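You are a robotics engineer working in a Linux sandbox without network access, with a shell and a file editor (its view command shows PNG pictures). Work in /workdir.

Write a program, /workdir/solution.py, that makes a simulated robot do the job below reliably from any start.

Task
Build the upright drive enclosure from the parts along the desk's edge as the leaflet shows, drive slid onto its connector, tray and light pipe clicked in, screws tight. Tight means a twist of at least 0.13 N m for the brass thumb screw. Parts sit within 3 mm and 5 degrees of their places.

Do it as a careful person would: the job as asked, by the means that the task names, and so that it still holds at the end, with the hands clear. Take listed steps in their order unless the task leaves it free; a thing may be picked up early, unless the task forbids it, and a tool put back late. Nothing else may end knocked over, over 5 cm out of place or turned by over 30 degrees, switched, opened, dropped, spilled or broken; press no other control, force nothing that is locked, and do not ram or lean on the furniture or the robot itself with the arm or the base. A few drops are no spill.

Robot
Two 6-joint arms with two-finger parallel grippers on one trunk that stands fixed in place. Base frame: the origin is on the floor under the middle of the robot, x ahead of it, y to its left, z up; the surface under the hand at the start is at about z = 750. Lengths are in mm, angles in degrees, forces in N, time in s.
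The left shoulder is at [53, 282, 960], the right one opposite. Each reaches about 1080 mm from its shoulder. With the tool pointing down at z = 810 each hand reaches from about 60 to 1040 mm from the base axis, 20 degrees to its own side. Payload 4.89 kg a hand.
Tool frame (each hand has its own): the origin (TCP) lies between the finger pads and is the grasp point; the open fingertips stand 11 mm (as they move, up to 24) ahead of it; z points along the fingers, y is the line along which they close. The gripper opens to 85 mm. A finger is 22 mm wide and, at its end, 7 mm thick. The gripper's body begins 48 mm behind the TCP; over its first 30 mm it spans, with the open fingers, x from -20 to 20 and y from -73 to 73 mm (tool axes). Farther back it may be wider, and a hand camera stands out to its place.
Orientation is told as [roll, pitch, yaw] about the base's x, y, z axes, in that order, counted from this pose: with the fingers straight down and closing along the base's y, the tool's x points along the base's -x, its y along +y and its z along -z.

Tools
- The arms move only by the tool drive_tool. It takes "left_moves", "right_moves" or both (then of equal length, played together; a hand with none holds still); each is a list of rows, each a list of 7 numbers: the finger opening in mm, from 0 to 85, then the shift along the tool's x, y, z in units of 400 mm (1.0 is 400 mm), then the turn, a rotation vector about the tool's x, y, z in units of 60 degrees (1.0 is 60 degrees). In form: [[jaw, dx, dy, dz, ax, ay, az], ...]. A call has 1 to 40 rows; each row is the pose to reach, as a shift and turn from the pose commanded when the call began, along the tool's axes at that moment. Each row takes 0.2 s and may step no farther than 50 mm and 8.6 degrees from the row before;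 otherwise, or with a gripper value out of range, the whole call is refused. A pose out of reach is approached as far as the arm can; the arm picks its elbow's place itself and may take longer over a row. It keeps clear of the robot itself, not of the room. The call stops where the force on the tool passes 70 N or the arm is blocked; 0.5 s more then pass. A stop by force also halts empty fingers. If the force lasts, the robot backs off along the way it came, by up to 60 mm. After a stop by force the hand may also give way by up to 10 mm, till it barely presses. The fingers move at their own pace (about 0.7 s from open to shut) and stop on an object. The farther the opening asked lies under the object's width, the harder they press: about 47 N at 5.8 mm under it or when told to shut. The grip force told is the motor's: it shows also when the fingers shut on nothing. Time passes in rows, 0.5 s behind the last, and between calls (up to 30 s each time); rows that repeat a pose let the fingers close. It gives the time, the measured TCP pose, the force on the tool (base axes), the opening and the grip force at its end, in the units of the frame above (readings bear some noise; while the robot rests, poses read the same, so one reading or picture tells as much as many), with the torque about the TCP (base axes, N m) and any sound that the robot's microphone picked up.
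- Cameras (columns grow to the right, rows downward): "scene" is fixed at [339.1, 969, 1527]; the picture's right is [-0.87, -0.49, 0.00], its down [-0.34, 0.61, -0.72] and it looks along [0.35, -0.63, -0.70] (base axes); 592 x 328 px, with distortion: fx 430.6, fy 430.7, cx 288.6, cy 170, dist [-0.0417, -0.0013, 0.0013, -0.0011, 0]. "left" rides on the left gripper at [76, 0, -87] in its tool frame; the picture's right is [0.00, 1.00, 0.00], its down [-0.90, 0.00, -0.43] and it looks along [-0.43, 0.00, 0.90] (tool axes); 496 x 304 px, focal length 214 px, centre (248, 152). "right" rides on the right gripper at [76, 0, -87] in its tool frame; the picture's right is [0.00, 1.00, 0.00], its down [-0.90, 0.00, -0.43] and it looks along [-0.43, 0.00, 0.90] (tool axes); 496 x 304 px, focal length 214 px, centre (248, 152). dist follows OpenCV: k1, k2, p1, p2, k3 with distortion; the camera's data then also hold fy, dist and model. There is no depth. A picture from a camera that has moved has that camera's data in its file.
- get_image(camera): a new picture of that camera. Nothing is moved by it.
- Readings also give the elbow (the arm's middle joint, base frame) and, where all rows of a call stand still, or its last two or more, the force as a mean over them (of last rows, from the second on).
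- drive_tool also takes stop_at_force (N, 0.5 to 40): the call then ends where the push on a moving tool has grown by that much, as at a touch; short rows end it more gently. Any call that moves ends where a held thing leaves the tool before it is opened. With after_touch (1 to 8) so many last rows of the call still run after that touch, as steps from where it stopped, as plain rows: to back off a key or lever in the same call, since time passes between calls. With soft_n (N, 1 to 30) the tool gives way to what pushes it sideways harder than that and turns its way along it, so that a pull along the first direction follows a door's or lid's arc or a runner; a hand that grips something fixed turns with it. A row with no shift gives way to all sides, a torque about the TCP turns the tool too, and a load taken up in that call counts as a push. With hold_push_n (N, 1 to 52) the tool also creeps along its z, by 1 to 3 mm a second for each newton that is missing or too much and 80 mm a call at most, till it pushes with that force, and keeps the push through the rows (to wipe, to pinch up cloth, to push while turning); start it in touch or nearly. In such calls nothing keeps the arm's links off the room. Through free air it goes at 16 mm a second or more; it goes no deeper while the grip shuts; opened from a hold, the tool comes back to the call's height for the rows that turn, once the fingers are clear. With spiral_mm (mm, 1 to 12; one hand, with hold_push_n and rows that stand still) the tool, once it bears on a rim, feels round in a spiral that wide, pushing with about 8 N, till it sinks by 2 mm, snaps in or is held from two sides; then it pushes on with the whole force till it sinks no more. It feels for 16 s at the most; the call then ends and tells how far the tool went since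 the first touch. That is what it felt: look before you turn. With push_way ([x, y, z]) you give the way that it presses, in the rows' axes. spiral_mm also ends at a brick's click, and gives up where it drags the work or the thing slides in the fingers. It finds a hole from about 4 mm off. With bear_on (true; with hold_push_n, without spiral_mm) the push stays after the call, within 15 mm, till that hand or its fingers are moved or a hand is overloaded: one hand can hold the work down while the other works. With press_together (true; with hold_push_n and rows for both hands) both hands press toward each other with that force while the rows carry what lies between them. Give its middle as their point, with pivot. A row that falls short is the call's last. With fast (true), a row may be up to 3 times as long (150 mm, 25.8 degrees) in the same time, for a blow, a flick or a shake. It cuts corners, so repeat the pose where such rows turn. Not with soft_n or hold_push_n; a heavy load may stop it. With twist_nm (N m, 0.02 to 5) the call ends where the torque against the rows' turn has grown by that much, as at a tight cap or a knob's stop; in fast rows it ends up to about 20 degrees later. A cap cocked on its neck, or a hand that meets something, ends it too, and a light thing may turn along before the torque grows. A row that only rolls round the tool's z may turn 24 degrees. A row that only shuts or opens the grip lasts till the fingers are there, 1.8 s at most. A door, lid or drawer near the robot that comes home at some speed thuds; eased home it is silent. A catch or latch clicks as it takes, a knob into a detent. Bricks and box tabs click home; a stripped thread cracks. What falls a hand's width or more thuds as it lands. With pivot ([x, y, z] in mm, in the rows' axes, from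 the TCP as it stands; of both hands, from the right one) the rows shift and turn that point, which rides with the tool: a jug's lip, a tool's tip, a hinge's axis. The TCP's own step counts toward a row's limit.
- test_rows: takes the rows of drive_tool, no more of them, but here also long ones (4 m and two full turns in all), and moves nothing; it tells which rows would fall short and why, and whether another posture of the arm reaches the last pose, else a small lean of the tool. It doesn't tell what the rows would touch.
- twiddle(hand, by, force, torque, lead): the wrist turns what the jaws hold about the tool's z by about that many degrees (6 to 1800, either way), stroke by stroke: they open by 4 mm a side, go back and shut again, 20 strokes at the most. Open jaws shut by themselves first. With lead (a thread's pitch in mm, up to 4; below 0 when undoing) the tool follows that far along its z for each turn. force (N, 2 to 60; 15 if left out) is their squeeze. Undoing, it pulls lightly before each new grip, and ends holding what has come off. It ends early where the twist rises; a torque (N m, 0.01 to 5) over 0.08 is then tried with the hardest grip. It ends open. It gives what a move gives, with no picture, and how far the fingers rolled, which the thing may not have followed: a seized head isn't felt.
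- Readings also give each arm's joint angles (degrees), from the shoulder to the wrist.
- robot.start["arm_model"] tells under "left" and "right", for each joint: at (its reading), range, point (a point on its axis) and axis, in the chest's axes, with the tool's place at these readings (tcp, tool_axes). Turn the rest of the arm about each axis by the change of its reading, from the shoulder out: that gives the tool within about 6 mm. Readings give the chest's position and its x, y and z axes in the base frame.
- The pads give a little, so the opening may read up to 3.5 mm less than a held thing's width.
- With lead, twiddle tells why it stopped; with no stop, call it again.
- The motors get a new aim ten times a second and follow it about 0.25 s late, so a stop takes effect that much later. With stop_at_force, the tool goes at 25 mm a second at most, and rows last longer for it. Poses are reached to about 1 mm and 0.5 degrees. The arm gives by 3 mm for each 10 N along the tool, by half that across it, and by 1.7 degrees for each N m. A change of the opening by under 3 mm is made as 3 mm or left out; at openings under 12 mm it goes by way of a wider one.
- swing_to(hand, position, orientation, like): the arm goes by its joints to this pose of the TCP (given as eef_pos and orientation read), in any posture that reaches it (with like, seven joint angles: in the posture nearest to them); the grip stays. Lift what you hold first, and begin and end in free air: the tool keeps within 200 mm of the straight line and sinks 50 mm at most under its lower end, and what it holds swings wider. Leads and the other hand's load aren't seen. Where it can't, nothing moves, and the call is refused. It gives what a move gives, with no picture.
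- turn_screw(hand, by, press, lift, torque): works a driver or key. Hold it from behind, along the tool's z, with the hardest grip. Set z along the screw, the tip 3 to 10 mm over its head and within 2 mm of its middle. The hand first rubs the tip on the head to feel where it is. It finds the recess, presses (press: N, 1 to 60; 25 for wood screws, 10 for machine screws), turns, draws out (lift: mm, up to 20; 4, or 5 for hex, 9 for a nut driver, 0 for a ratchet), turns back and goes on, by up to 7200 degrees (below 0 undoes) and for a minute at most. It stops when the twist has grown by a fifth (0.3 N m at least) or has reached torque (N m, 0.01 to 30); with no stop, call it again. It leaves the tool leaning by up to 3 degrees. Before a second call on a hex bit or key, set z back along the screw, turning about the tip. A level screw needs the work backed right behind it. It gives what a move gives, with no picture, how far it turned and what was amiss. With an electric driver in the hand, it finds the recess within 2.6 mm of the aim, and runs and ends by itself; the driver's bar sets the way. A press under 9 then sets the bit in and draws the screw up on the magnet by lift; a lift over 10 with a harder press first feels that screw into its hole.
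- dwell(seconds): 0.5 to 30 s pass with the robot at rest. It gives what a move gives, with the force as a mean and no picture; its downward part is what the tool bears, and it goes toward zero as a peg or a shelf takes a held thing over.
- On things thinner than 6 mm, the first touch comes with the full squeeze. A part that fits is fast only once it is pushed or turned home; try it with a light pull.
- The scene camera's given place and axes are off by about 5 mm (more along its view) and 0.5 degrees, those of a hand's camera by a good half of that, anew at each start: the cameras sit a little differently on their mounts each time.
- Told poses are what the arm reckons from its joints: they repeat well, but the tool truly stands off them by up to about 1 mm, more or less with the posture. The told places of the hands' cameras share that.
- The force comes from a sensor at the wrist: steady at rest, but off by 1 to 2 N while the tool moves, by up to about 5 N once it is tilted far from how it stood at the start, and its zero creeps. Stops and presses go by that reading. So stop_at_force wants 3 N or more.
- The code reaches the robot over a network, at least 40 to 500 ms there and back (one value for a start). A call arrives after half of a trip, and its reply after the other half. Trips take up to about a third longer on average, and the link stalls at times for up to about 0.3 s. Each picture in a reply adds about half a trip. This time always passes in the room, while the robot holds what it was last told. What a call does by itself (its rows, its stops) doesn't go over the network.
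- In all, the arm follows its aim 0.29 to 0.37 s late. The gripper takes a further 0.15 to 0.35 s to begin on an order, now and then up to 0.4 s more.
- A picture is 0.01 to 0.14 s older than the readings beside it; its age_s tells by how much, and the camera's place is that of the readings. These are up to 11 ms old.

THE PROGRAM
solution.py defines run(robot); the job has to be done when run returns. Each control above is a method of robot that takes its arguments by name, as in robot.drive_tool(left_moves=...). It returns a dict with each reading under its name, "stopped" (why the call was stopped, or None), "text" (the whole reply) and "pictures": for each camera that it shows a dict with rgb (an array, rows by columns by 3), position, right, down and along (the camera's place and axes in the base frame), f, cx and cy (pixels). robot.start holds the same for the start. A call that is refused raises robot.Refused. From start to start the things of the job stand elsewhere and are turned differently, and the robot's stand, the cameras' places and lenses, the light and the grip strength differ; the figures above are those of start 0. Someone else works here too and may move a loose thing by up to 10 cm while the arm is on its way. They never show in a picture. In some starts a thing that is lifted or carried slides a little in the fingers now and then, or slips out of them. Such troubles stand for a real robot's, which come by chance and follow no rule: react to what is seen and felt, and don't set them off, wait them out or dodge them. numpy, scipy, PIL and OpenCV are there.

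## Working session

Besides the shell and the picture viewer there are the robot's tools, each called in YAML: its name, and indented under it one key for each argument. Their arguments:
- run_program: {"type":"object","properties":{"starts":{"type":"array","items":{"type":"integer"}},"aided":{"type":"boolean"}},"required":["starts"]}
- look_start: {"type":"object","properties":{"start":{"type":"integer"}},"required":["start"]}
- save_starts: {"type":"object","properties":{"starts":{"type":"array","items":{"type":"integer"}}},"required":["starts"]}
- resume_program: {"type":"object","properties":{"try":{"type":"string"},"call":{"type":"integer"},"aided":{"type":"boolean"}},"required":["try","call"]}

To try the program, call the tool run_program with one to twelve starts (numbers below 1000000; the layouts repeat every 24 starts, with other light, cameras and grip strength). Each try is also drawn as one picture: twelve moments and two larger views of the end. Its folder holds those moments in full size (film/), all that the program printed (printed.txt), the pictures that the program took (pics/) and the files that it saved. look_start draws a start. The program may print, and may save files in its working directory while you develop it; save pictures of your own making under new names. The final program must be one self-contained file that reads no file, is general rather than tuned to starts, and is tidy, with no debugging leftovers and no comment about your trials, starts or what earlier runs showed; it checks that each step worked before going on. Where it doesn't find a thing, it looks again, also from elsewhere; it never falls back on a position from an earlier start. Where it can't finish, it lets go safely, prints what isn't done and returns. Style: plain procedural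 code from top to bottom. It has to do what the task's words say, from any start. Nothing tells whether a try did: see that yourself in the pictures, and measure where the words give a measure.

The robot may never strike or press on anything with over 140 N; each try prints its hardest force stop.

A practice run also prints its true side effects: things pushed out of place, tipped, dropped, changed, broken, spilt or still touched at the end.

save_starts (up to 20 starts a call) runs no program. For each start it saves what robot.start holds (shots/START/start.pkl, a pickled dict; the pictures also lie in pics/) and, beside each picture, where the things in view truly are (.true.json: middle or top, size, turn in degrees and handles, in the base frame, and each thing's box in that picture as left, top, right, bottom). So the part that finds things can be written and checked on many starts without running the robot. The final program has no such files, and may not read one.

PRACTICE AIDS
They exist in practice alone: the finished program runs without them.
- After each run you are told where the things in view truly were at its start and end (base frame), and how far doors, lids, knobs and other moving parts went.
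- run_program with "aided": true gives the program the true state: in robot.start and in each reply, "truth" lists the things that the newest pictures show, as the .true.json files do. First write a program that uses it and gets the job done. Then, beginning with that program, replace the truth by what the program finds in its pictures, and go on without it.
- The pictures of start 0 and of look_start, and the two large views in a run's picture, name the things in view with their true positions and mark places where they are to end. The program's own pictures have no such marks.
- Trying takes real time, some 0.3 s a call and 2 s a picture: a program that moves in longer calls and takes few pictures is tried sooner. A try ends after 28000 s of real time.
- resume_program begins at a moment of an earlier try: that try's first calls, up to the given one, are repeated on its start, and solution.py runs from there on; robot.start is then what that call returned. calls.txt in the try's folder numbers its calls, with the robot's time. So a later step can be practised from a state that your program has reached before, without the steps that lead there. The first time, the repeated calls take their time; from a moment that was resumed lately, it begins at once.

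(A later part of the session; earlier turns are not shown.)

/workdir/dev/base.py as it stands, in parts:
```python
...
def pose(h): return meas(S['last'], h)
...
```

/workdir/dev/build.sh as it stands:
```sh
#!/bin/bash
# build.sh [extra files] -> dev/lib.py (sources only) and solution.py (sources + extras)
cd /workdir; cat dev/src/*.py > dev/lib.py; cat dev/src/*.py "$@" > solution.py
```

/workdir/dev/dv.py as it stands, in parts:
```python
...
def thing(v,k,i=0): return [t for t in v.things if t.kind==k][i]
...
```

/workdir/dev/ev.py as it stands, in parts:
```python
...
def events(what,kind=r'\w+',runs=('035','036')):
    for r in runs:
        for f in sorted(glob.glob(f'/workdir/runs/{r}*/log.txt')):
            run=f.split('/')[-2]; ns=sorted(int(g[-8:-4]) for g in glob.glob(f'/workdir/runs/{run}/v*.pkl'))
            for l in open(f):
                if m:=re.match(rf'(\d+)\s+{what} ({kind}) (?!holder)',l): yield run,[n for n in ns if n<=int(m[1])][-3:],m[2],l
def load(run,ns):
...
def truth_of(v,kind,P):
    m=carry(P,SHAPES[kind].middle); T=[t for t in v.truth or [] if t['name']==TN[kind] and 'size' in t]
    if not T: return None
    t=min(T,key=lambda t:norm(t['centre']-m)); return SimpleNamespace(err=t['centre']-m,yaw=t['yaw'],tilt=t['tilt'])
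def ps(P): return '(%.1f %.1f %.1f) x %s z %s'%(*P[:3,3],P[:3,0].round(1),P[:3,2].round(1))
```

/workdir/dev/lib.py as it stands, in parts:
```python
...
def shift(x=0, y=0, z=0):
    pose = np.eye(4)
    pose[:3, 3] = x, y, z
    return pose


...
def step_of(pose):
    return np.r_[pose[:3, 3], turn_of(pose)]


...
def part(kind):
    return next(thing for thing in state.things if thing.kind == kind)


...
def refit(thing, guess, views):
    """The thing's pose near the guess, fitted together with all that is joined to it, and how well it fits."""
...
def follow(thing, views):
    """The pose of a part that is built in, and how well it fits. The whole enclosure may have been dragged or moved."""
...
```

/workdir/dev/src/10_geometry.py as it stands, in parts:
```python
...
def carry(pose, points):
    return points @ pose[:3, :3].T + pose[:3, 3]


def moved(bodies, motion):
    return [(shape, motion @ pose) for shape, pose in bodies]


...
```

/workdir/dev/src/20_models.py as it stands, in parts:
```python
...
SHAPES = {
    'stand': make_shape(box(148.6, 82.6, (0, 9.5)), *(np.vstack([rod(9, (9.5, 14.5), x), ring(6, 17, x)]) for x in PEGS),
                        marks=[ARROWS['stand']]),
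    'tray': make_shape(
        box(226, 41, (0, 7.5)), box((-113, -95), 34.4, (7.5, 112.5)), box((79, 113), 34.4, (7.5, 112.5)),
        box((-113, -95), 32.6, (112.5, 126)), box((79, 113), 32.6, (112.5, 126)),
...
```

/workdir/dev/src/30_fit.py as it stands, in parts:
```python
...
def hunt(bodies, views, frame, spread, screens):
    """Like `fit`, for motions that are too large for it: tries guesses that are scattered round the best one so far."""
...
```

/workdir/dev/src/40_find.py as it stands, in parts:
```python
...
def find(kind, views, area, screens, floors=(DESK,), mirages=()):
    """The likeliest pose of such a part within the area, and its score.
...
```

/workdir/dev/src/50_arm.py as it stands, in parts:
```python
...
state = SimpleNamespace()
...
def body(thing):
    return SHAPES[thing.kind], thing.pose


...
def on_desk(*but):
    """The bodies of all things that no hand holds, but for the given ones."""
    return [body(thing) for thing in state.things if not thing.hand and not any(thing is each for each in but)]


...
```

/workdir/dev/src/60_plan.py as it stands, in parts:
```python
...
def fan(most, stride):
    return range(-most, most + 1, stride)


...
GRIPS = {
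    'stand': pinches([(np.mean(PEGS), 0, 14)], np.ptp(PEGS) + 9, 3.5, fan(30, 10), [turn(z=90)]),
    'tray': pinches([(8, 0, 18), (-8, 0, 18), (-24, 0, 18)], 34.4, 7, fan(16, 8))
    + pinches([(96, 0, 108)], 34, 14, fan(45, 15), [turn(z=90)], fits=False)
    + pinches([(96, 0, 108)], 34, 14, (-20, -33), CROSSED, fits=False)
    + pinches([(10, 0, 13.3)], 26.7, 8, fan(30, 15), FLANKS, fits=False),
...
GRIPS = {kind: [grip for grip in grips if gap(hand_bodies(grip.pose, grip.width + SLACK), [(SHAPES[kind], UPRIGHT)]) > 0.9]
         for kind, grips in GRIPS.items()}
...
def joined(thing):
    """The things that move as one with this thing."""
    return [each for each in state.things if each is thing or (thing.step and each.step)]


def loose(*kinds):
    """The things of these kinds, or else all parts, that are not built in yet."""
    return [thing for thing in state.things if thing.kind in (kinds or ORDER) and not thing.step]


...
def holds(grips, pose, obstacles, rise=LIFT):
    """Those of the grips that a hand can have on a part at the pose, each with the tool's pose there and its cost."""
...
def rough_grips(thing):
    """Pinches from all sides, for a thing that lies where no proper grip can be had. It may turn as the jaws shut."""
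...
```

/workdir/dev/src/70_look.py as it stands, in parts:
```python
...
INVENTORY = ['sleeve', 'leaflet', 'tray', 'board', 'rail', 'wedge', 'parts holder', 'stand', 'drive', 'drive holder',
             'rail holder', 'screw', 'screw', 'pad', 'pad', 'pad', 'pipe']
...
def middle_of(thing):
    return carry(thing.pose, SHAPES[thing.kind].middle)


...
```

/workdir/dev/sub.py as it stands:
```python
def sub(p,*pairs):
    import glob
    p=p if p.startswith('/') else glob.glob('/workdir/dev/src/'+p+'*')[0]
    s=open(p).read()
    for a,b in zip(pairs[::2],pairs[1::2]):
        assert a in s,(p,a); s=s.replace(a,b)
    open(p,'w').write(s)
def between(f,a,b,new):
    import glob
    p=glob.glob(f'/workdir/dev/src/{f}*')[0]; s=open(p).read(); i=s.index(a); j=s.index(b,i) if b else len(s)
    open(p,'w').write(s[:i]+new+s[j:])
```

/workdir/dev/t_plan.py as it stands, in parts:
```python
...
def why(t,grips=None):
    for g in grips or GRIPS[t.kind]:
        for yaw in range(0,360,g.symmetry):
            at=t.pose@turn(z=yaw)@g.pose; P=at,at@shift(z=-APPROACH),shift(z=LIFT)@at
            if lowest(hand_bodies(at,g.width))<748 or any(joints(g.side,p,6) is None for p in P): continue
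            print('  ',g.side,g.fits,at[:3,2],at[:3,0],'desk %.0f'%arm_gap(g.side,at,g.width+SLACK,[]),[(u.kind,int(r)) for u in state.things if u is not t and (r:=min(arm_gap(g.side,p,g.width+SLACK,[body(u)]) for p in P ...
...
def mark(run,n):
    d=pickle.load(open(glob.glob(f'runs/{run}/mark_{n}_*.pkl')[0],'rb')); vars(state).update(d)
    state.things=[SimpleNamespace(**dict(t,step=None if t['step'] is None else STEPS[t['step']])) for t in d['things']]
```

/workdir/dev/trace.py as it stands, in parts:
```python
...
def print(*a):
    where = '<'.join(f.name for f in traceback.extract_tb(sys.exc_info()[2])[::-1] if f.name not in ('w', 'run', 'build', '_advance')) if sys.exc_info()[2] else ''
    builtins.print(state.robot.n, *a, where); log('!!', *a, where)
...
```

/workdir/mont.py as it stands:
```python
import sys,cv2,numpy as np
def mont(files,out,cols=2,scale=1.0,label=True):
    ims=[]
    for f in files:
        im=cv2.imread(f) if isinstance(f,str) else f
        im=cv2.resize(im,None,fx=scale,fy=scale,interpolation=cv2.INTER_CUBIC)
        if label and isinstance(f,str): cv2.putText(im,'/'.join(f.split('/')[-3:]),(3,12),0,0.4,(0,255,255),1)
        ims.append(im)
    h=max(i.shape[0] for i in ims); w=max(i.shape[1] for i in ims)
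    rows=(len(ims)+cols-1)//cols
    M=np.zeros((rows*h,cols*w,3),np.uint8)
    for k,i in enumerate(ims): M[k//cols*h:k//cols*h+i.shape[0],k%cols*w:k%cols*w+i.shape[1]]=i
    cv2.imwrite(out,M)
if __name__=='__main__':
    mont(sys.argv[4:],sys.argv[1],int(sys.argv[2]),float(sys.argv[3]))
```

```bash
cd /workdir && cat dev/src/30_fit.py dev/src/35_calibrate.py dev/src/40_find.py
```

```text
# ---------------------------------------------------------------- fitting shapes to pictures

LIGHT = ((np.arange(256) / 64) ** 2.2).astype(np.float32)


def project(view, points):
    """Pixels and depths of points of the base frame."""
    local = carry(inv(view.pose), points)
    return view.f * local[..., :2] / np.maximum(local[..., 2:], 1) + view.centre, local[..., 2]


def colours_at(image, pixels):
    return cv2.remap(image, pixels.astype(np.float32), None, cv2.INTER_CUBIC, borderMode=cv2.BORDER_REPLICATE)


def in_sight(view, points, screens=()):
    """Which points lie within the picture, with neither the fingers nor the screens before them."""
    pixels, depth = project(view, points)
    seen = (depth > 25) & (abs(pixels - view.centre) < view.centre - 3).all(axis=1)
    for body in *view.hand, *screens:
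        if seen.any():
            seen[seen] = ~screened(body, view.pose[:3, 3], points[seen], 0.8)
    return seen


def make_view(rgb, hand, mount, width, f, centre):
    """A picture, with the poses of the hand and its camera, and the pixels that the fingers leave clear."""
    view = SimpleNamespace(rgb=rgb, tool=hand, pose=hand @ mount, f=f, centre=centre, hand=hand_bodies(hand, width)[:1])
    rows, columns = np.mgrid[2:rgb.shape[0]:4, 2:rgb.shape[1]:4]
    rays = np.dstack([columns - centre[0], rows - centre[1], 0 * rows + f]).reshape(-1, 3)
    clear = ~screened(view.hand[0], view.pose[:3, 3], carry(view.pose, rays), 1).reshape(rows.shape)
    view.clear = cv2.resize(clear.astype(np.uint8), rgb.shape[1::-1])
    return view


def visible_edges(bodies, view, screens=()):
    """Points on the edges in sight, the edges' directions, and which of them border a face that is lit from above."""
    eye, edges = view.pose[:3, 3], []
    for shape, pose in bodies:
        points = carry(pose, shape.points)
        facing = (shape.normals * (carry(inv(pose), eye) - shape.points)).sum(axis=2) > 0
        seen = np.where(shape.rounded, facing[0] != facing[1], facing[0] | facing[1])
        for body in bodies:
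            seen[seen] = ~screened(body, eye, points[seen], -0.05)
        seen[seen] = in_sight(view, points[seen], screens)
        lit = (facing & (shape.normals @ pose[2, :3] > 0.6)).any(axis=0)
        edges.append((points[seen], shape.along[seen] @ pose[:3, :3].T, lit[seen]))
    return [np.concatenate(column) for column in zip(*edges)]


def edges_across(view, pixels, tangents, normals, reach):
    """Offsets and weights of the picture's edges that cross the normals within `reach` pixels."""
    offsets = np.arange(-reach - 1.5, reach + 1.6, 0.5)
    lines, image = pixels[:, None] + offsets[:, None] * normals[:, None], LIGHT[view.rgb]
    strips = np.array([colours_at(image, lines + aside * tangents[:, None]) for aside in (-1.2, 0, 1.2)])
    profile = strips.mean(axis=0)
    rise = norm(profile[:, 3:] - profile[:, :-3], axis=2)
    before, here, after = rise[:, :-2], rise[:, 1:-1], rise[:, 2:]
    skew = norm(strips[2] - strips[0], axis=2)[:, 2:-3]
    level = (abs(profile[:, 4:-1] + profile[:, 1:-4]).mean(axis=2) / 2 + 0.03) ** 0.77
    contrast = np.maximum(0, (here - 0.6 * skew) / level - 0.1) * ((here > before) & (here >= after))
    strongest = cv2.dilate(contrast, np.ones((1, 11)))
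    weights = contrast / (contrast + 0.2) * np.minimum(1, 2.5 * contrast / (strongest + 1e-6)) ** 2
    places = offsets[2:-3] + 0.25 + 0.25 * ((after - before) / (2 * here - before - after + 1e-9)).clip(-1, 1)
    best = np.argsort(-weights, axis=1)[:, :2 + reach // 3]
    return np.take_along_axis(places, best, axis=1), np.take_along_axis(weights, best, axis=1)


def edge_cues(view, points, along, lit, frame, reach):
    """For each expected edge point: how a step in the frame moves it, the edges found near it, and its trust."""
    pixels, _ = project(view, points)
    runs = project(view, points + along)[0] - pixels
    tangents = unit(runs)
    normals = tangents[:, ::-1] * (1, -1)
    slopes = [((project(view, carry(frame @ nudge(step) @ inv(frame), points))[0] - pixels) * normals).sum(axis=1)
              for step in 0.01 * np.eye(6)]
    places, weights = edges_across(view, pixels, tangents, normals, reach)
    near = cKDTree(pixels).query(pixels, 12)[1] % len(pixels)
    apart = ((pixels[near] - pixels[:, None]) * normals[:, None]).sum(axis=2)
    rival = ((abs((tangents[near] * tangents[:, None]).sum(axis=2)) > 0.95)
             & (norm(np.cross(points[near] - points[:, None], along[:, None]), axis=2) > 0.8))
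    merged = (rival & (abs(apart) < 2) & (lit[near] >= lit[:, None])).any(axis=1)
    trust = np.minimum(1, 1.5 * norm(runs, axis=1)) * np.where(merged, 0.05, np.where(lit, 1, 0.5))
    if reach <= 3:
        claimed = abs(places[..., None] - apart[:, None]) + 1 < abs(places[..., None])
        weights = weights * ~(claimed & rival[:, None]).any(axis=2)
    return 100 * np.array(slopes).T, places, weights * trust[:, None], trust


def fit(bodies, views, frame, spread, screens=()):
    """Finds the rigid motion, within about `spread` in the frame's axes, that lays the bodies on the pictures' edges.

    Gives the motion and the share of their edges that the pictures bear out.
    """
    spread = np.array(spread, float)
    total, match = np.zeros(6), 0.0
    depth = min(norm(carry(pose, shape.middle) - view.pose[:3, 3]) for view in views for shape, pose in bodies)
    widest = int(np.clip(2.5 * spread[:3].max() * views[0].f / depth + 3, 4, 18))
    for reach, widths in (widest, (2.5, 2, 1.5, 1, 1, 0.7)), (3, (1.2, 0.8, 0.6)), (3, (0.6, 0.5, 0.5)):
        motion = frame @ nudge(total) @ inv(frame)
        edges = [(view, *visible_edges(moved(bodies, motion), view, screens)) for view in views]
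        cues = [edge_cues(*seen, motion @ frame, reach) for seen in edges if len(seen[1]) >= 8]
        if not cues:
            return np.eye(4), 0.0
        every = 1 + sum(len(cue[0]) for cue in cues) // (500 if reach > 3 else 2000)
        slopes, places, weights, trust = (np.concatenate(column)[::every] for column in zip(*cues))
        steps = np.random.default_rng(0).normal(size=(60 if reach > 3 else 1, 6)) * spread
        steps[0] = 0
        for width in widths:
            misses = places - (steps @ slopes.T)[..., None]
            pulls = weights * np.exp(-0.5 * (misses / width) ** 2)
            miss = np.take_along_axis(misses, pulls.argmax(axis=2)[..., None], axis=2)[..., 0]
            pull = pulls.max(axis=2)
            stiffness = (slopes.T * pull[:, None]) @ slopes + np.diag(spread ** -2)
            force = (pull * miss) @ slopes - (total + steps) / spread ** 2
            steps = steps + np.linalg.solve(stiffness, force[..., None])[..., 0]
        matches = pull.sum(axis=1) / (trust.sum() + 2)
        best = np.argmax(matches - 0.003 * (((total + steps) / spread) ** 2).sum(axis=1))
        total, match = step_of(nudge(total) @ nudge(steps[best])), matches[best]
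    return frame @ nudge(total) @ inv(frame), match


def score_of(result):
    return result[1]


def hunt(bodies, views, frame, spread, screens):
    """Like `fit`, for motions that are too large for it: tries guesses that are scattered round the best one so far."""
    leader = np.eye(4), 0
    for step in [np.zeros(6), *np.random.default_rng(0).normal(0, 0.75, (50, 6)) * spread]:
        guess = leader[0] @ frame @ nudge(step) @ inv(frame)
        motion, match = fit(moved(bodies, guess), views, guess @ frame, np.divide(spread, 3), screens)
        oddity = norm(step_of(inv(frame) @ motion @ guess @ frame) / spread) ** 2
        leader = max(leader, (motion @ guess, match - 0.012 * oddity), key=score_of)
    return leader


def mount_from_fingers(views, mount, offsets):
    """The camera's pose on its hand, shifted until the bright sides of the open fingers are where they are seen."""
    from_hand = [SimpleNamespace(**{**vars(view), 'pose': mount, 'hand': []}) for view in views]
    guesses = [shift(*offset) for offset in itertools.product(offsets, repeat=3)]
    fits = [(*fit([(FINGER_SIDES, guess)], from_hand, guess, (2, 2, 2, 0.001, 0.001, 0.001)), guess) for guess in guesses]
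    motion, _, guess = max(fits, key=score_of)
    return inv(motion @ guess) @ mount


def mount_from_parallax(views, mount):
    """The camera's pose on its hand, turned about the fingers until the rays to features seen twice meet."""
    sift = cv2.SIFT_create(1200, contrastThreshold=0.012, enable_precise_upscale=True)
    features, pairs = [], []
    for view in views:
        keys, codes = sift.detectAndCompute(cv2.cvtColor(view.rgb, cv2.COLOR_RGB2GRAY), cv2.erode(view.clear, disc(6)))
        rays = np.array([[*(key.pt - view.centre) / view.f, 1] for key in keys])
        ways = rays @ view.pose[:3, :3].T
        spots = view.pose[:3, 3] + ways * (DESK - view.pose[2, 3]) / ways[:, 2:]
        features.append(SimpleNamespace(tool=view.tool, rays=rays, codes=codes, spots=spots))
    for a, b in itertools.combinations(features, 2):
        near = norm(a.spots[:, None] - b.spots, axis=2) < 40
        pairs += [(a.rays[match.queryIdx], b.rays[match.trainIdx], inv(a.tool) @ b.tool)
                  for match in cv2.BFMatcher().match(a.codes, b.codes, near.astype(np.uint8)) if match.distance < 230]
    first, second, between = (np.array(column) for column in zip(*pairs))

    def turned(angles):
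        return shift(9, 0, -10) @ turn(*angles) @ shift(-9, 0, 10) @ mount

    def misses(angles):
        relative = inv(turned(angles)) @ between @ turned(angles)
        essential = np.cross(relative[:, :3, 3:], relative[:, :3, :3], axis=1)
        line_a, line_b = np.einsum('nij,nj->ni', essential, second), np.einsum('nij,ni->nj', essential, first)
        return views[0].f * (first * line_a).sum(axis=1) / norm(np.c_[line_a[:, :2], line_b[:, :2]], axis=1)

    guess = min(itertools.product(np.arange(-0.9, 1, 0.3), repeat=3), key=lambda angles: np.minimum(abs(misses(angles)), 1).sum())
    return turned(guess + least_squares(lambda more: misses(guess + more), np.zeros(3), loss='cauchy', f_scale=0.3).x)


def calibrate(views):
    rough = mount_from_fingers(views, mount_from_fingers(views[::2], CAMERA, (-5, 0, 5)), (-1, 1))
    return mount_from_fingers(views, mount_from_parallax(views, rough), (-1, 1))


# ---------------------------------------------------------------- finding things in pictures

UPRIGHT, FLANKS, ENDS = np.eye(4), (turn(x=90), turn(x=-90)), (turn(y=90), turn(y=-90))
# The ways in which a part can lie on the desk, and how readily each is believed.
RESTS = {'tray': [(UPRIGHT, 1), (turn(x=91.8), 1), (turn(x=-91.8), 1)],
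         'pad': [(UPRIGHT, 1), (turn(y=90), 0.6), (turn(y=28), 0.3), (turn(y=50), 0.3)],
         'board': [(UPRIGHT, 1), *((rest, 0.6) for rest in (FLANKS[0], ENDS[0], turn(x=16) @ ENDS[1]))],
         'drive': [(UPRIGHT, 1), *((rest, 0.6) for rest in FLANKS)],
         'wedge': [(UPRIGHT, 1), (turn(y=90), 0.6), (turn(x=90), 0.6)],
         'rail': [(UPRIGHT, 1), (turn(x=90), 1), (turn(y=90), 0.7), (turn(x=180), 0.6)],
         'sleeve': [(UPRIGHT, 1), *((rest, 0.6) for rest in FLANKS + ENDS)],
         'screw': [(UPRIGHT, 1), (turn(y=90), 1), (turn(y=55), 0.6), (turn(y=180), 0.6)],
         'pipe': [(turn(y=90), 1), (turn(y=180), 0.6)]}
TILTING = 'stand', 'tray', 'board', 'sleeve'
# Spots that tell a part's ends apart, the way they face, the mix of colours in which they stand out, and the levels
# between which that is left open.
TELLTALES = {'stand': (ARROWS['stand'].mean(axis=0, keepdims=True), (0, 0, 1), (1, -1, 0), (20, 50)),
             'sleeve': (ARROWS['sleeve'].mean(axis=0, keepdims=True), (0, 0, 1), (1, -1, 0), (20, 50)),
             'drive': (box(70, (-13, -13), (45, 80)), (0, -1, 0), (1, 1, 1), (325, 400)),
             'board': (box((-6.5, -6.5), 20, (64, 84)), (-1, 0, 0), (-1, 2, -1), (16, 26))}


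def rests_of(kind):
    return RESTS.get(kind, [(UPRIGHT, 1)])


def sway(kind, pose):
    """By how much the tilt of a part that seems to lie so is open."""
    return 6 if kind == 'pad' and abs(pose[2, :3]).max() < 0.97 else 0.1 + (kind in TILTING)


def likeness(rgb, colour):
    """How much pixels look like the colour in any usual light. Grey stands for white and bare metal too."""
    levels = np.log(np.float32(rgb) + 15)
    level = levels @ np.full(3, 1 / 3, np.float32)
    tint = np.einsum('...i,...i', levels, levels) - 3 * level ** 2
    if not np.ptp(colour):
        return np.minimum(1, np.exp(2.2 * (level - 5.3))) * np.exp(-tint / 0.03)
    wanted = np.log(colour + 15)
    wanted -= wanted.mean()
    along = levels @ unit(wanted)
    return (along / norm(wanted)).clip(0, 1) ** 2 * np.exp((along ** 2 - tint) / (0.02 + 0.06 * along ** 2))


def grain(image):
    """For each pixel: how clearly an edge runs through it, as a vector at twice the edge's angle."""
    rises = cv2.Sobel(image, -1, 1, 0) + 1j * cv2.Sobel(image, -1, 0, 1)
    doubled = (np.atleast_3d(rises) ** 2).sum(axis=2)
    return np.dstack([doubled.real, doubled.imag]) / (abs(doubled)[..., None] + 0.2)


def plan_view(views, colour, area, height, cell, screens=()):
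    """For each cell of a level area: how far the views agree that it has the colour, or else on the grain there.

    Screens that are higher or of a like colour are left out.
    """
    plane = np.array([[0, cell, area[0][0]], [cell, 0, area[0][1]], [0, 0, height], [0, 0, 1]])
    size = (np.subtract(area[1], area[0])[::-1] / cell).astype(int)
    solids = [carry(pose, solid) for shape, pose in screens for solid in shape.solids
              if colour is None or carry(pose, solid)[:, 2].max() > height or norm(shape.colour - colour) < 70]
    total = 0
    for view in views:
        clear = view.clear.copy()
        for corners in solids:
            pixels, depth = project(view, corners)
            if depth.max() > 25:
                cv2.fillConvexPoly(clear, cv2.convexHull(pixels.round().astype(np.int32)), 0)
        clear = cv2.erode(clear, None).astype(np.float32)
        lens = np.array([[view.f, 0, view.centre[0], 0], [0, view.f, view.centre[1], 0], [0, 0, 1, 0]])
        warp = functools.partial(cv2.warpPerspective, M=lens @ inv(view.pose) @ plane, dsize=size,
                                 flags=cv2.INTER_LINEAR | cv2.WARP_INVERSE_MAP)
        if colour is None:
            clear = cv2.erode(warp(clear), disc(2))[..., None]
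            total += np.dstack([grain(warp(np.log(np.float32(view.rgb) + 15))) * clear, clear])
        else:
            total += warp(np.dstack([likeness(view.rgb, colour) * clear, clear]))
    total += 0.05 * cv2.GaussianBlur(total, None, 20 / cell)
    return total[..., :-1] / (total[..., -1:] + 1e-4)


def disc(radius):
    return cv2.getStructuringElement(cv2.MORPH_ELLIPSE, (2 * radius + 1,) * 2)


def resting(kind, rest, x=0, y=0, yaw=0, floor=DESK):
    """The pose of a part that lies in that way, with its middle over (x, y)."""
    middle, foot = carry(rest, SHAPES[kind].middle), carry(rest, SHAPES[kind].corners)[:, 2].min()
    return shift(x, y, floor) @ turn(z=yaw) @ shift(-middle[0], -middle[1], -foot) @ rest


def is_dark(kind, pose):
    return kind == 'drive' or kind == 'board' and abs(pose[2, 2]) < 0.5


def outlines(kind, rest, views, area, screens, floor):
    """The poses at which the outline of the part's top fits best, with their scores.

    A top is sought as a patch of its colour; a dark one by its edges, with only a trace of that colour.
    """
    shape, pose, dark = SHAPES[kind], resting(kind, rest, floor=floor), is_dark(kind, rest)
    cell = 1.5 if shape.radius < 20 else 2 + shape.radius // 100
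    top = DESK + 5 if kind == 'leaflet' else carry(pose, shape.solids[0] if dark else shape.corners)[:, 2].max()
    half = int((norm(carry(pose, shape.corners)[:, :2], axis=1).max()) / cell) + 8
    grid = np.mgrid[-half:half + 1, -half:half + 1, 0:7].transpose(1, 2, 3, 0) * (cell, cell, -1.8) + (0, 0, top - 1)
    inside = (distance(shape, carry(inv(pose), grid.reshape(-1, 3))) < cell / 8).reshape(grid.shape[:3]).any(axis=2)
    inside = inside.astype(np.float32)
    around, padded = cv2.dilate(inside, disc(7)) - cv2.dilate(inside, disc(1)), cv2.dilate(inside, disc(3))
    template = np.dstack([padded / padded.sum() if dark else inside / inside.sum() - 1.25 * around / around.sum(), inside])
    layers = [layer for colour in [shape.colour] + [None] * int(dark) for layer in cv2.split(
        plan_view(views, colour, np.add(area, [[-half * cell], [half * cell]]), top - 1, cell, screens))]
    scores, yaws = np.zeros((2, *layers[0][half:-half, half:-half].shape))
    period = next(90 * turns for turns in (1, 2, 4) if abs(np.rot90(inside, turns) - inside).sum() < 0.02 * inside.sum())
    for yaw in np.arange(0, period, min(15, 150 / half)):
        patch, outline = cv2.split(cv2.warpAffine(template, cv2.getRotationMatrix2D((half, half), yaw, 1), inside.shape))
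        kernels = [patch, *cv2.split(grain(outline) / norm(grain(outline), axis=2).sum())]
        score, *edges = (cv2.filter2D(layer, -1, kernel)[half:-half, half:-half] for layer, kernel in zip(layers, kernels))
        if dark:
            score = (score / 0.06).clip(0, 1) * sum(edges)
        yaws[score > scores] = yaw
        scores = np.maximum(scores, score)
    peaks = np.argwhere((scores == cv2.dilate(scores, np.ones((15, 15)))) & (scores > 0.05))
    peaks = sorted(map(tuple, peaks), key=lambda peak: -scores[peak])[:4]
    return [(scores[peak], resting(kind, rest, *(area[0] + cell * np.array(peak)), yaws[peak] + flip, floor))
            for peak in peaks for flip in (0, 180)[:1 + dark]]


def right_way_round(kind, pose, views):
    """The pose, or the same turned end for end, whichever shows the part's telltale."""
    def contrast(candidate):
        spots, facing, mix, levels = TELLTALES[kind]
        spots, facing, seen = carry(candidate, spots), candidate[:3, :3] @ facing, []
        for view in views:
            open_to_view = in_sight(view, spots) & (unit(view.pose[:3, 3] - spots) @ facing > 0.2)
            seen += list(colours_at(view.rgb, project(view, spots)[0][None])[0, open_to_view] @ mix)
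        return np.mean(seen) if seen else levels[candidate is pose]

    flipped = pose @ turn(z=180)
    if kind == 'leaflet':
        return pose if pose[0, 1] > 0 else flipped
    return flipped if kind in TELLTALES and contrast(flipped) > contrast(pose) else pose


def refined(kind, pose, views, screens, aside=1.5, up=1, tilt=0.1):
    """The pose fitted to the views, and how well it fits. It may be off by about that much to begin with."""
    shape = SHAPES[kind]
    spread = aside, aside, up, tilt, tilt, aside * (0.3 + 70 / norm(np.ptp(carry(pose, shape.corners), axis=0)[:2]))
    motion, match = fit([(shape, pose)], views, shift(*carry(pose, shape.middle)), spread, screens)
    return motion @ pose, match


def desk_front(views):
    """Where, all along the desk and from every side, the floor gives way to its darker top."""
    grid = np.mgrid[480:780:3, -400:401:20, DESK:DESK + 1].transpose(1, 2, 3, 0)[:, :, 0]
    drops, counts = 0, 1
    for view in views:
        seen = in_sight(view, grid.reshape(-1, 3)).reshape(grid.shape[:2])
        levels = np.log(colours_at(view.rgb, project(view, grid)[0]).mean(axis=2) + 30)
        drops += (levels[:-4] - levels[4:]) * (seen[:-4] & seen[4:])
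        counts += seen[:-4] & seen[4:]
    return grid[np.median(drops / counts, axis=1).argmax() + 2, 0, 0]


def misses_at(kind, pose, mirages):
    return sum(norm(carry(pose, SHAPES[kind].middle) - mirage) < 25 for mirage in mirages)


def find(kind, views, area, screens, floors=(DESK,), mirages=()):
    """The likeliest pose of such a part within the area, and its score.

    It may lie on any of the floors, most likely the first, and is less likely where it has been sought in vain.
    """
    leader = None, 0
    for floor, (rest, odds) in itertools.product(floors, rests_of(kind)):
        for score, pose in outlines(kind, rest, views, area, screens, floor):
            score *= odds * 0.8 ** (floor != floors[0]) * 0.4 ** misses_at(kind, pose, mirages)
            if score > leader[1]:
                tilt = sway(kind, pose)
                pose, _ = refined(kind, shift(z=2) @ right_way_round(kind, pose, views), views, screens, 3, 4, tilt / 3)
                pose, match = refined(kind, right_way_round(kind, pose, views), views, screens, 2, 1.5, tilt)
                leader = max(leader, (pose, score * match), key=score_of)
    return leader
```

```bash
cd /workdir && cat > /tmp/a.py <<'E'
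from ev import *
import lib
V=load('045_start75',[379,382])
t=part('tray'); print(ps(t.pose), truth_of(V[-1],'tray',t.pose))
for x in range(-45,46,5):
    P,m=lib.refit(t,t.pose@shift(x),V); print(x,'%.2f'%m,step_of(inv(t.pose)@P).round(1))
t0=time.time(); P,m=follow(t,V); print(m,step_of(inv(t.pose)@P).round(1),time.time()-t0)
E
ls runs/045_start75/v03[6-8]*; dev/py /tmp/a.py
```

```text
runs/045_start75/v0364.pkl
runs/045_start75/v0379.pkl
runs/045_start75/v0382.pkl
runs/045_start75/v0386.pkl
runs/045_start75/v0388.pkl
(834.5 89.0 760.7) x [-0.2 -1.   0. ] z [-0.  0.  1.] namespace(err=array([ -4.42, -30.04,  -0.75]), yaw=-100.0, tilt=0)
-45 0.31 [-46.    0.5  -0.2   0.    0.    0. ]
-40 0.31 [-39.9   0.5  -0.4   0.    0.    0.1]
-35 0.33 [-35.2   0.5  -0.5   0.    0.    0. ]
-30 0.35 [-30.1   0.5  -0.6   0.    0.    0. ]
-25 0.37 [-24.9   0.5  -0.6   0.   -0.    0.1]
-20 0.40 [-20.2   0.5  -0.5   0.    0.    0. ]
-15 0.38 [-14.8   0.5  -0.6   0.    0.    0.1]
-10 0.39 [-10.1   0.5  -0.6   0.    0.    0.1]
-5 0.41 [-4.7  0.5 -0.6  0.   0.   0.1]
0 0.39 [ 0.3  0.6 -0.6  0.  -0.   0.1]
5 0.41 [ 5.2  0.6 -0.6  0.1  0.   0.1]
10 0.42 [10.4  0.6 -0.6  0.1  0.   0.1]
15 0.43 [14.6  0.6 -0.6  0.1  0.   0.1]
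20 0.44 [19.9  0.6 -0.6  0.1  0.   0.1]
25 0.60 [29.1  0.6 -0.3  0.1  0.   0. ]
30 0.60 [29.1  0.6 -0.2  0.1  0.   0. ]
35 0.60 [29.1  0.6 -0.3  0.1  0.   0. ]
40 0.43 [40.1  0.6 -0.5  0.1 -0.   0.1]
45 0.41 [45.   0.6 -0.5  0.1 -0.   0.1]
0.3933147811805854 [ 0.3  0.6 -0.6  0.  -0.   0.1] 11.070869445800781
```

```bash
cd /workdir && cat > /tmp/e.py <<'E'
from sub import sub, between
between('70','def follow','def track','''def follow(thing, views):
    """The pose of a part that is built in, and how well it fits. The whole enclosure may have been dragged or moved."""
    leader, middle, group = refit(thing, thing.pose, views), middle_of(thing), joined(thing)
    guesses = [thing.pose @ shift(along) for along in fan(40, 8) if along]
    if leader[1] < 0.48:
        drag, _ = hunt([body(each) for each in group], views, shift(*middle), (12, 12, 0.3, 0.1, 0.1, 6), on_desk(*group))
        marker = min(group, key=lambda each: INVENTORY.index(each.kind))
        found, _ = find(marker.kind, views, (middle[:2] - 120, middle[:2] + 120), on_desk(*group), [marker.pose[2, 3]])
        guesses += [drag @ thing.pose] + ([] if found is None else [found @ inv(marker.pose) @ thing.pose])
    rival = max((refit(thing, guess, views) for guess in guesses), key=score_of)
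    return rival if rival[1] > leader[1] + 0.06 else leader


''')
E
dev/py /tmp/e.py && dev/build.sh dev/trace.py && cat > dev/t_follow.py <<'E'
"""regression of follow() over recorded track events of built-in things"""
from ev import *
n=0; t0=time.time(); part_,parts=map(int,sys.argv[1].split('/'))
for i,(run,ns,k,l) in enumerate(events('track','(?:stand|tray|drive|sleeve)',runs=sys.argv[2:])):
    if i%parts!=part_: continue
    V=load(run,ns[-2:]); t=part(k)
    if not t.step: continue
    P,m=follow(t,V); tr=truth_of(V[-1],k,P) or truth_of(V[0],k,P); n+=1
    if tr and (m<.45 or norm(tr.err)>2.8): print(run,ns[-1],k,'%.2f'%m,'moved',step_of(inv(t.pose)@P)[:3].round(1),'err',tr.err.round(1),flush=True)
print(n,time.time()-t0)
E
(timeout 560 dev/py dev/t_follow.py 0/4 045 > /tmp/f0 &  timeout 560 dev/py dev/t_follow.py 1/4 045 > /tmp/f1; wait); cat /tmp/f0 /tmp/f1
```

```text
045_start81 572 tray 0.39 moved [-0.1 -0.5  0. ] err [-0.4  0.5 -0.3]
64 200.27705478668213
61 210.63054871559143
```

```bash
cd /workdir && grep -E '!!' runs/045_start72/log.txt | cut -c1-200; dev/lg 045_start72 800 1000 'track|STOCK|MOVE' | cut -c1-260; ls runs/045_start72/mark_*pipe*; sed -n 1,60p dev/dv.py
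```

```text
393 !! Setback: the board does not go in. sink<fit_in<advance<advance<<genexpr>
721 !! Setback: something has slipped from the right hand. drive<travel<put_down<advance<advance<<genexpr>
875 !! Setback: something has slipped from the right hand. drive<travel<fit_in<advance<advance<<genexpr>
920 !! Setback: the pipe offers no hold. plan_sweep<any_plan<next_move<advance<advance<<genexpr>
959 !! Setback: the pipe offers no hold. plan_sweep<any_plan<next_move<advance<advance<<genexpr>
1007 !! Setback: the pipe is not where it was. track<track<inspect<pick_up<advance<advance<<genexpr>
1008 !! Not fitted: pipe. 
801 track sleeve 0.72 moved [-0.2 0.1 0.4 -0. 0. -0.2] (732.4 -10.3 768.9 yaw -86.5 up [-0. 0.1]) TRUE-mid [-0.3 0.3 0.1] yaw -86 tilt 0
805 track screw 0.63 moved [-1. -0.1 -0.9 -2.2 7.7 4. ] (868.1 -203.5 756.8 yaw 95.7 up [47. -4.5]) TRUE-mid [-0.1 0.8 0.9] yaw 114 tilt 53
834 MOVE pipe : pipe (705.6 -268.1 757.1 yaw 149.2 up [-90. -0.]) left z [-0.8 0. 0.6] at [ 21.1 0. -18.9] -> (888.0 -2.0 756.5 yaw -90.0 up [-90. 0.])
841 track pipe 0.74 moved [ 0.9 -0.7 -0.1 0.8 -0. 0. ] (705.2 -268.6 756.1 yaw -22.7 up [-90. 0.]) TRUE-mid [ 0.5 1.5 -0.1] yaw 146 tilt 90
857 MOVE pipe : pipe (888.0 -2.0 756.5 yaw -12.7 up [90. 0.]) right z [-0.7 0. -0.7] at [19.8 0. 19. ] 
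864 track sleeve 0.72 moved [ 0.8 -1.2 -0.1 0. 0. -0.2] (731.2 -11.4 768.7 yaw -86.8 up [-0. 0.1]) TRUE-mid [-0.1 0.4 0.3] yaw -87 tilt 0
868 track pipe 0.66 moved [ -0.4 -6.2 -0.6 -0. 0.3 -180. ] (894.2 -1.4 756.1 yaw -89.3 up [-90. 0.]) TRUE-mid [-0.2 0.4 -0.1] yaw 0 tilt 90
912 STOCK 669 leaflet [862. 578. 750.] parts holder [ 762. -235. 750.] drive holder [734. 216. 750.] rail holder [801. -11. 750.] pipe [846. -77. 762.]
916 track pipe 0.57 moved [ 45.8 54.6 -4.7 57.8 124.3 -38.9] (782.3 -108.2 756.0 yaw 98.5 up [-90. -0.]) TRUE-mid [0.3 0.1 1. ] yaw -169 tilt 90
920 track pipe 0.56 moved [-0.2 -0.2 -0.1 -0.1 -0. 0. ] (782.5 -108.2 756.2 yaw 103.8 up [-90. 0.]) TRUE-mid [0.1 0.2 0.8] yaw -169 tilt 90
954 STOCK 669 leaflet [862. 578. 750.] parts holder [ 762. -235. 750.] drive holder [734. 216. 750.] rail holder [801. -11. 750.] pipe [ 783. -108. 756.]
959 track pipe 0.58 moved [-0.1 0.2 -0.1 -0.1 -0. 0. ] (782.3 -108.4 756.3 yaw 107.1 up [-90. 0.]) TRUE-mid [0.3 0.3 0.7] yaw -169 tilt 90
993 STOCK 669 leaflet [862. 578. 750.] parts holder [ 762. -235. 750.] drive holder [734. 216. 750.] rail holder [801. -11. 750.] pipe [752. 291. 772.]
999 track pipe 0.40 moved [-0. 0. 0. 0. 0. -0.] (751.6 291.0 771.8 yaw 156.4 up [-90. 0.]) TRUE-mid [ 33.3 -401.7 -14.8] yaw -169 tilt 90
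999 MOVE pipe : pipe (751.6 291.0 771.8 yaw 156.4 up [-90. 0.]) left z [-0.9 0. 0.4] at [21.5 0. 0.2] -> (888.0 -2.0 756.5 yaw -90.0 up [-90. 0.])
runs/045_start72/mark_834_pipe.pkl
runs/045_start72/mark_857_pipe.pkl
runs/045_start72/mark_920_pipe.pkl
runs/045_start72/mark_959_pipe.pkl
runs/045_start72/mark_999_pipe.pkl
import os; os.environ['OPENBLAS_NUM_THREADS']='1'
import sys,pickle,glob,time; sys.path[:0]=['/workdir/dev','/workdir']
with open(f'/tmp/lib{os.getpid()}.py','w') as _f: _f.write(''.join(open(f).read() for f in sorted(glob.glob('/workdir/dev/src/*.py'))))
import shutil; shutil.move(_f.name,f'/workdir/dev/l{os.getpid()}'); os.replace(f'/workdir/dev/l{os.getpid()}','/workdir/dev/lib.py')
import lib
from lib import *
from mont import mont
np.set_printoptions(precision=2,suppress=True,linewidth=220)
cv2.setNumThreads(1)
def rundir(s): return f'/workdir/runs/{"011" if s<12 else "012"}_start{s}'
TRUTH=pickle.load(open('/workdir/dev/truth.pkl','rb'))
def load_view(f,mount=None,reading=True):
    d=pickle.load(open(f,'rb')); (h,c),=d['pictures'].items(); r=d.get('last',{h+'_gripper_width':85}); reading=reading and 'last' in d
    T=shift(*c['position']); T[:3,:3]=Rotation.from_matrix(np.array([c['right'],c['down'],c['along']]).T).as_matrix()
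    tool=T@inv(lib.CAMERA); w=r[h+'_gripper_width']
    if reading: tool[:3,3]=r[h+'_eef_pos']
    return SimpleNamespace(**vars(make_view(c['rgb'],tool,mount[h] if mount else lib.CAMERA,w,c['f'],np.array([c['cx'],c['cy']])-0.5)),told=T,w=w,side=h,name=f.split('/')[-1][:-4],last=r,truth=d.get('truth'))
def overlay(view,bodies,K=4,screens=(),pad=12,gain=1.3,size=None,centre=None):
    P=project(view,visible_edges(bodies,view,screens)[0])[0]
    if not len(P): return None
    lo=np.maximum(P.min(0)-pad,0).astype(int); hi=np.minimum(P.max(0)+pad,(496,304)).astype(int)
    if centre is not None:
        c=project(view,np.array(centre,float))[0]; lo=np.maximum(c-pad,0).astype(int); hi=np.minimum(c+pad,(496,304)).astype(int)
        if (hi-lo).min()<5: return None
    if size: K=min(size[0]/(hi-lo)[0],size[1]/(hi-lo)[1])
    im=cv2.resize(np.clip(view.rgb[lo[1]:hi[1],lo[0]:hi[0],::-1]*float(gain),0,255).astype(np.uint8),None,fx=K,fy=K,interpolation=cv2.INTER_CUBIC)
    for p in P: cv2.circle(im,tuple(np.round(((p-lo+0.5)*K-0.5)*8).astype(int)),8,(255,0,255),-1,cv2.LINE_AA,3)
    im=im[::-1,::-1].copy(); cv2.putText(im,getattr(view,'name',''),(3,12),0,0.45,(0,255,255),1)
    return im
def ortho(view,P,u,v,K=8):
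    U,V=np.meshgrid(np.arange(u[0],u[1],1/K),np.arange(v[1],v[0],-1/K))
    px,_=project(view,carry(P,np.dstack([U,V,0*U])))
    return colours_at(view.rgb.astype(np.float32),px)
def gridded(im,u,v,K=8,gain=1.5,grid=10):
    im=np.clip(im[:,:,::-1]*float(gain),0,255).astype(np.uint8).copy()
    for a in range(int(np.ceil(u[0]/grid))*grid,int(u[1]),grid):
        cv2.putText(im,str(a),(int((a-u[0])*K)-8,10),0,0.35,(0,255,255),1)
        for b in range(int(np.ceil(v[0]/grid))*grid,int(v[1]),grid):
            cv2.drawMarker(im,(int((a-u[0])*K),int((v[1]-b)*K)),(0,255,255),0,4)
            cv2.putText(im,str(b),(0,int((v[1]-b)*K)+4),0,0.35,(0,255,255),1)
    return im
def mounts(s):
    f=f'/workdir/v/mount{s}.pkl'
    if not os.path.exists(f):
        pickle.dump({h:calibrate([load_view(g) for g in sorted(glob.glob(rundir(s)+f'/{h}?.pkl'))]) for h in SIDES},open(f,'wb'))
    return pickle.load(open(f,'rb'))
def survey_views(s):
    m=mounts(s); return [load_view(g,m) for h in SIDES for g in sorted(glob.glob(rundir(s)+f'/{h}?.pkl'))]
def run_views(run,pat='*'):
    d=glob.glob(f'/workdir/runs/{run}*')[0]; m=mounts(int(d.split('start')[1]))
    return [load_view(g,m) for p in pat.split() for g in sorted(glob.glob(f'{d}/{p}.pkl'))]
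NAMES={'enclosure stand':'stand','upright tray':'tray','damper pad':'pad','bridge board':'board','archive drive':'drive','locking wedge':'wedge','drive rail':'rail','upright sleeve':'sleeve','brass thumb screw':'screw','light pipe':'pipe','rail holder':'rail holder','enclosure parts holder':'parts holder','archive drive holder':'drive holder'}
def guesses(t):
    k=NAMES[t['name']]; sh=SHAPES[k]; C=shift(*t['centre'][:2],np.mean([t['centre'][2],np.mean(t['foot_top_z'])])); y=t['yaw']; B=shift(*-sh.middle)
    if k in('board','drive'): return [C@turn(z=y-90)@B]
    if t['tilt']<30: return [C@turn(z=y)@B]
    if k in('tray','rail'): return [C@turn(z=y)@turn(x=sg*t['tilt'])@B for sg in(1,-1)]
    return [C@turn(z=a)@turn(y=t['tilt'])@B for a in range(0,360,20)]
def fit_truth(t,V,screens=()):
    k=NAMES[t['name']]; sh=SHAPES[k]; R=[]
```

```bash
cd /workdir && cat > /tmp/a.py <<'E'
from t_plan import *
mark('045_start72',920); state.spare=6
t=part('pipe'); print(t.pose.round(2))
why(t)
im=np.full((700,700,3),255,np.uint8)
def px(p): return ((np.c_[-p[:,1]+150,1000-p[:,0]])*1.4).astype(np.int32)
for u in state.things:
    for s in SHAPES[u.kind].solids: cv2.polylines(im,[cv2.convexHull(px(carry(u.pose,s)))],True,(0,0,255) if u is t else (0,0,0),1)
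cv2.imwrite('v/a.png',im)
for u in loose(*GRIPS):
    print(u.kind,ps(u.pose),len(list(holds(GRIPS[u.kind],u.pose,on_desk(u)))))
ob=on_desk(t); print('rough',len(list(holds(rough_grips(t),t.pose,ob))), 'no holders', len(list(holds(rough_grips(t),t.pose,on_desk(*loose(*GRIPS))))))
E
dev/py /tmp/a.py
```

```text
[[  -0.     -0.98   -0.19  782.5 ]
 [   0.     -0.19    0.98 -108.22]
 [  -1.      0.      0.    756.22]
 [   0.      0.      0.      1.  ]]
   left True [ 0.11 -0.56 -0.82] [-0.16  0.8  -0.57] desk 9 [('sleeve', -24), ('tray', -13), ('board', -19), ('rail', -19), ('wedge', -13), ('drive', -20), ('screw', -3)]
   right True [ 0.11 -0.56 -0.82] [-0.16  0.8  -0.57] desk 9 [('sleeve', -24), ('tray', -13), ('board', -19), ('rail', -19), ('wedge', -13), ('drive', -20), ('screw', -3)]
   left True [ 0.11 -0.56 -0.82] [ 0.16 -0.8   0.57] desk 12 [('sleeve', -24), ('tray', -13), ('board', -19), ('rail', -19), ('drive', -20)]
   right True [ 0.11 -0.56 -0.82] [ 0.16 -0.8   0.57] desk 12 [('sleeve', -24), ('tray', -13), ('board', -19), ('rail', -19), ('drive', -20)]
   left True [ 0.14 -0.69 -0.71] [-0.14  0.69 -0.71] desk -14 [('sleeve', -32), ('tray', -20), ('board', -15), ('rail', -25), ('wedge', -15), ('drive', -24)]
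   right True [ 0.14 -0.69 -0.71] [-0.14  0.69 -0.71] desk -14 [('sleeve', -32), ('tray', -20), ('board', -15), ('rail', -25), ('wedge', -15), ('drive', -24)]
   left True [ 0.14 -0.69 -0.71] [ 0.14 -0.69  0.71] desk 12 [('sleeve', -32), ('tray', -20), ('board', -18), ('rail', -28), ('wedge', -8), ('drive', -24), ('screw', -19)]
   right True [ 0.14 -0.69 -0.71] [ 0.14 -0.69  0.71] desk 12 [('sleeve', -32), ('tray', -11), ('board', -18), ('rail', -28), ('wedge', -7), ('drive', -24), ('screw', -17)]
   left True [ 0.16 -0.8  -0.57] [ 0.11 -0.56  0.82] desk 2 [('sleeve', -41), ('tray', -41), ('board', -16), ('rail', -31), ('wedge', -23), ('drive', -31), ('rail holder', 1), ('screw', -47), ('pad', -2), ('pad', -1)]
   right True [ 0.16 -0.8  -0.57] [ 0.11 -0.56  0.82] desk 2 [('sleeve', -41), ('tray', -39), ('board', -16), ('rail', -31), ('wedge', -23), ('drive', -31), ('rail holder', 1), ('screw', -47), ('pad', -2), ('pad', -1)]
   left False [-0.  0. -1.] [-0.19  0.98  0.  ] desk 12 [('sleeve', -18), ('tray', -18), ('board', -7), ('rail', -7), ('drive', -7), ('screw', -18)]
   right False [-0.  0. -1.] [-0.19  0.98  0.  ] desk 12 [('sleeve', -18), ('tray', -18), ('board', -7), ('rail', -7), ('drive', -7), ('screw', -18)]
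   left False [-0.  0. -1.] [ 0.19 -0.98 -0.  ] desk 12 [('sleeve', -18), ('tray', -18), ('board', -7), ('screw', -18)]
   right False [-0.  0. -1.] [ 0.19 -0.98 -0.  ] desk 12 [('sleeve', -18), ('tray', -18), ('board', -7), ('screw', -18)]
   right False [-0.08  0.41 -0.91] [-0.18  0.89  0.42] desk 12 [('sleeve', -15), ('tray', -15), ('rail', 0)]
   right False [-0.08  0.41 -0.91] [ 0.18 -0.89 -0.42] desk 12 [('sleeve', -15), ('tray', -15)]
   left False [ 0.08 -0.41 -0.91] [-0.18  0.89 -0.42] desk 12 [('sleeve', -23), ('tray', -15), ('board', -18), ('rail', -18), ('drive', -18)]
   right False [ 0.08 -0.41 -0.91] [-0.18  0.89 -0.42] desk 12 [('sleeve', -23), ('tray', -15), ('board', -18), ('rail', -18), ('drive', -18)]
   left False [ 0.08 -0.41 -0.91] [ 0.18 -0.89  0.42] desk 12 [('sleeve', -23), ('tray', -15), ('board', -18), ('rail', -18), ('drive', -18)]
   right False [ 0.08 -0.41 -0.91] [ 0.18 -0.89  0.42] desk 12 [('sleeve', -23), ('tray', -15), ('board', -18), ('rail', -18), ('drive', -18)]
   right False [-0.11  0.56 -0.82] [-0.16  0.8   0.57] desk 12 [('sleeve', 0), ('parts holder', -7)]
   right False [-0.11  0.56 -0.82] [ 0.16 -0.8  -0.57] desk 9 [('sleeve', 1), ('parts holder', -7)]
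   right False [-0.16  0.8  -0.57] [-0.11  0.56  0.82] desk 2 [('parts holder', -9)]
   left False [-0.  0. -1.] [-0.98 -0.19  0.  ] desk 12 [('sleeve', -15), ('tray', -12), ('board', -3), ('parts holder', -8), ('stand', 0), ('rail holder', 1), ('screw', -22)]
   right False [-0.  0. -1.] [-0.98 -0.19  0.  ] desk 12 [('sleeve', -15), ('tray', -12), ('board', -3), ('parts holder', -8), ('stand', 0), ('rail holder', 1), ('screw', -22)]
   left False [-0.  0. -1.] [ 0.98  0.19 -0.  ] desk 12 [('sleeve', -15), ('tray', -14), ('board', -3), ('parts holder', -8), ('stand', 0), ('rail holder', 1), ('screw', -14)]
parts holder (762,-235,90) 20
drive holder (734,216,-99) 24
rail holder (801,-11,90) 0
pipe (783,-108,104 lying) 0
rough 0 no holders 1
```

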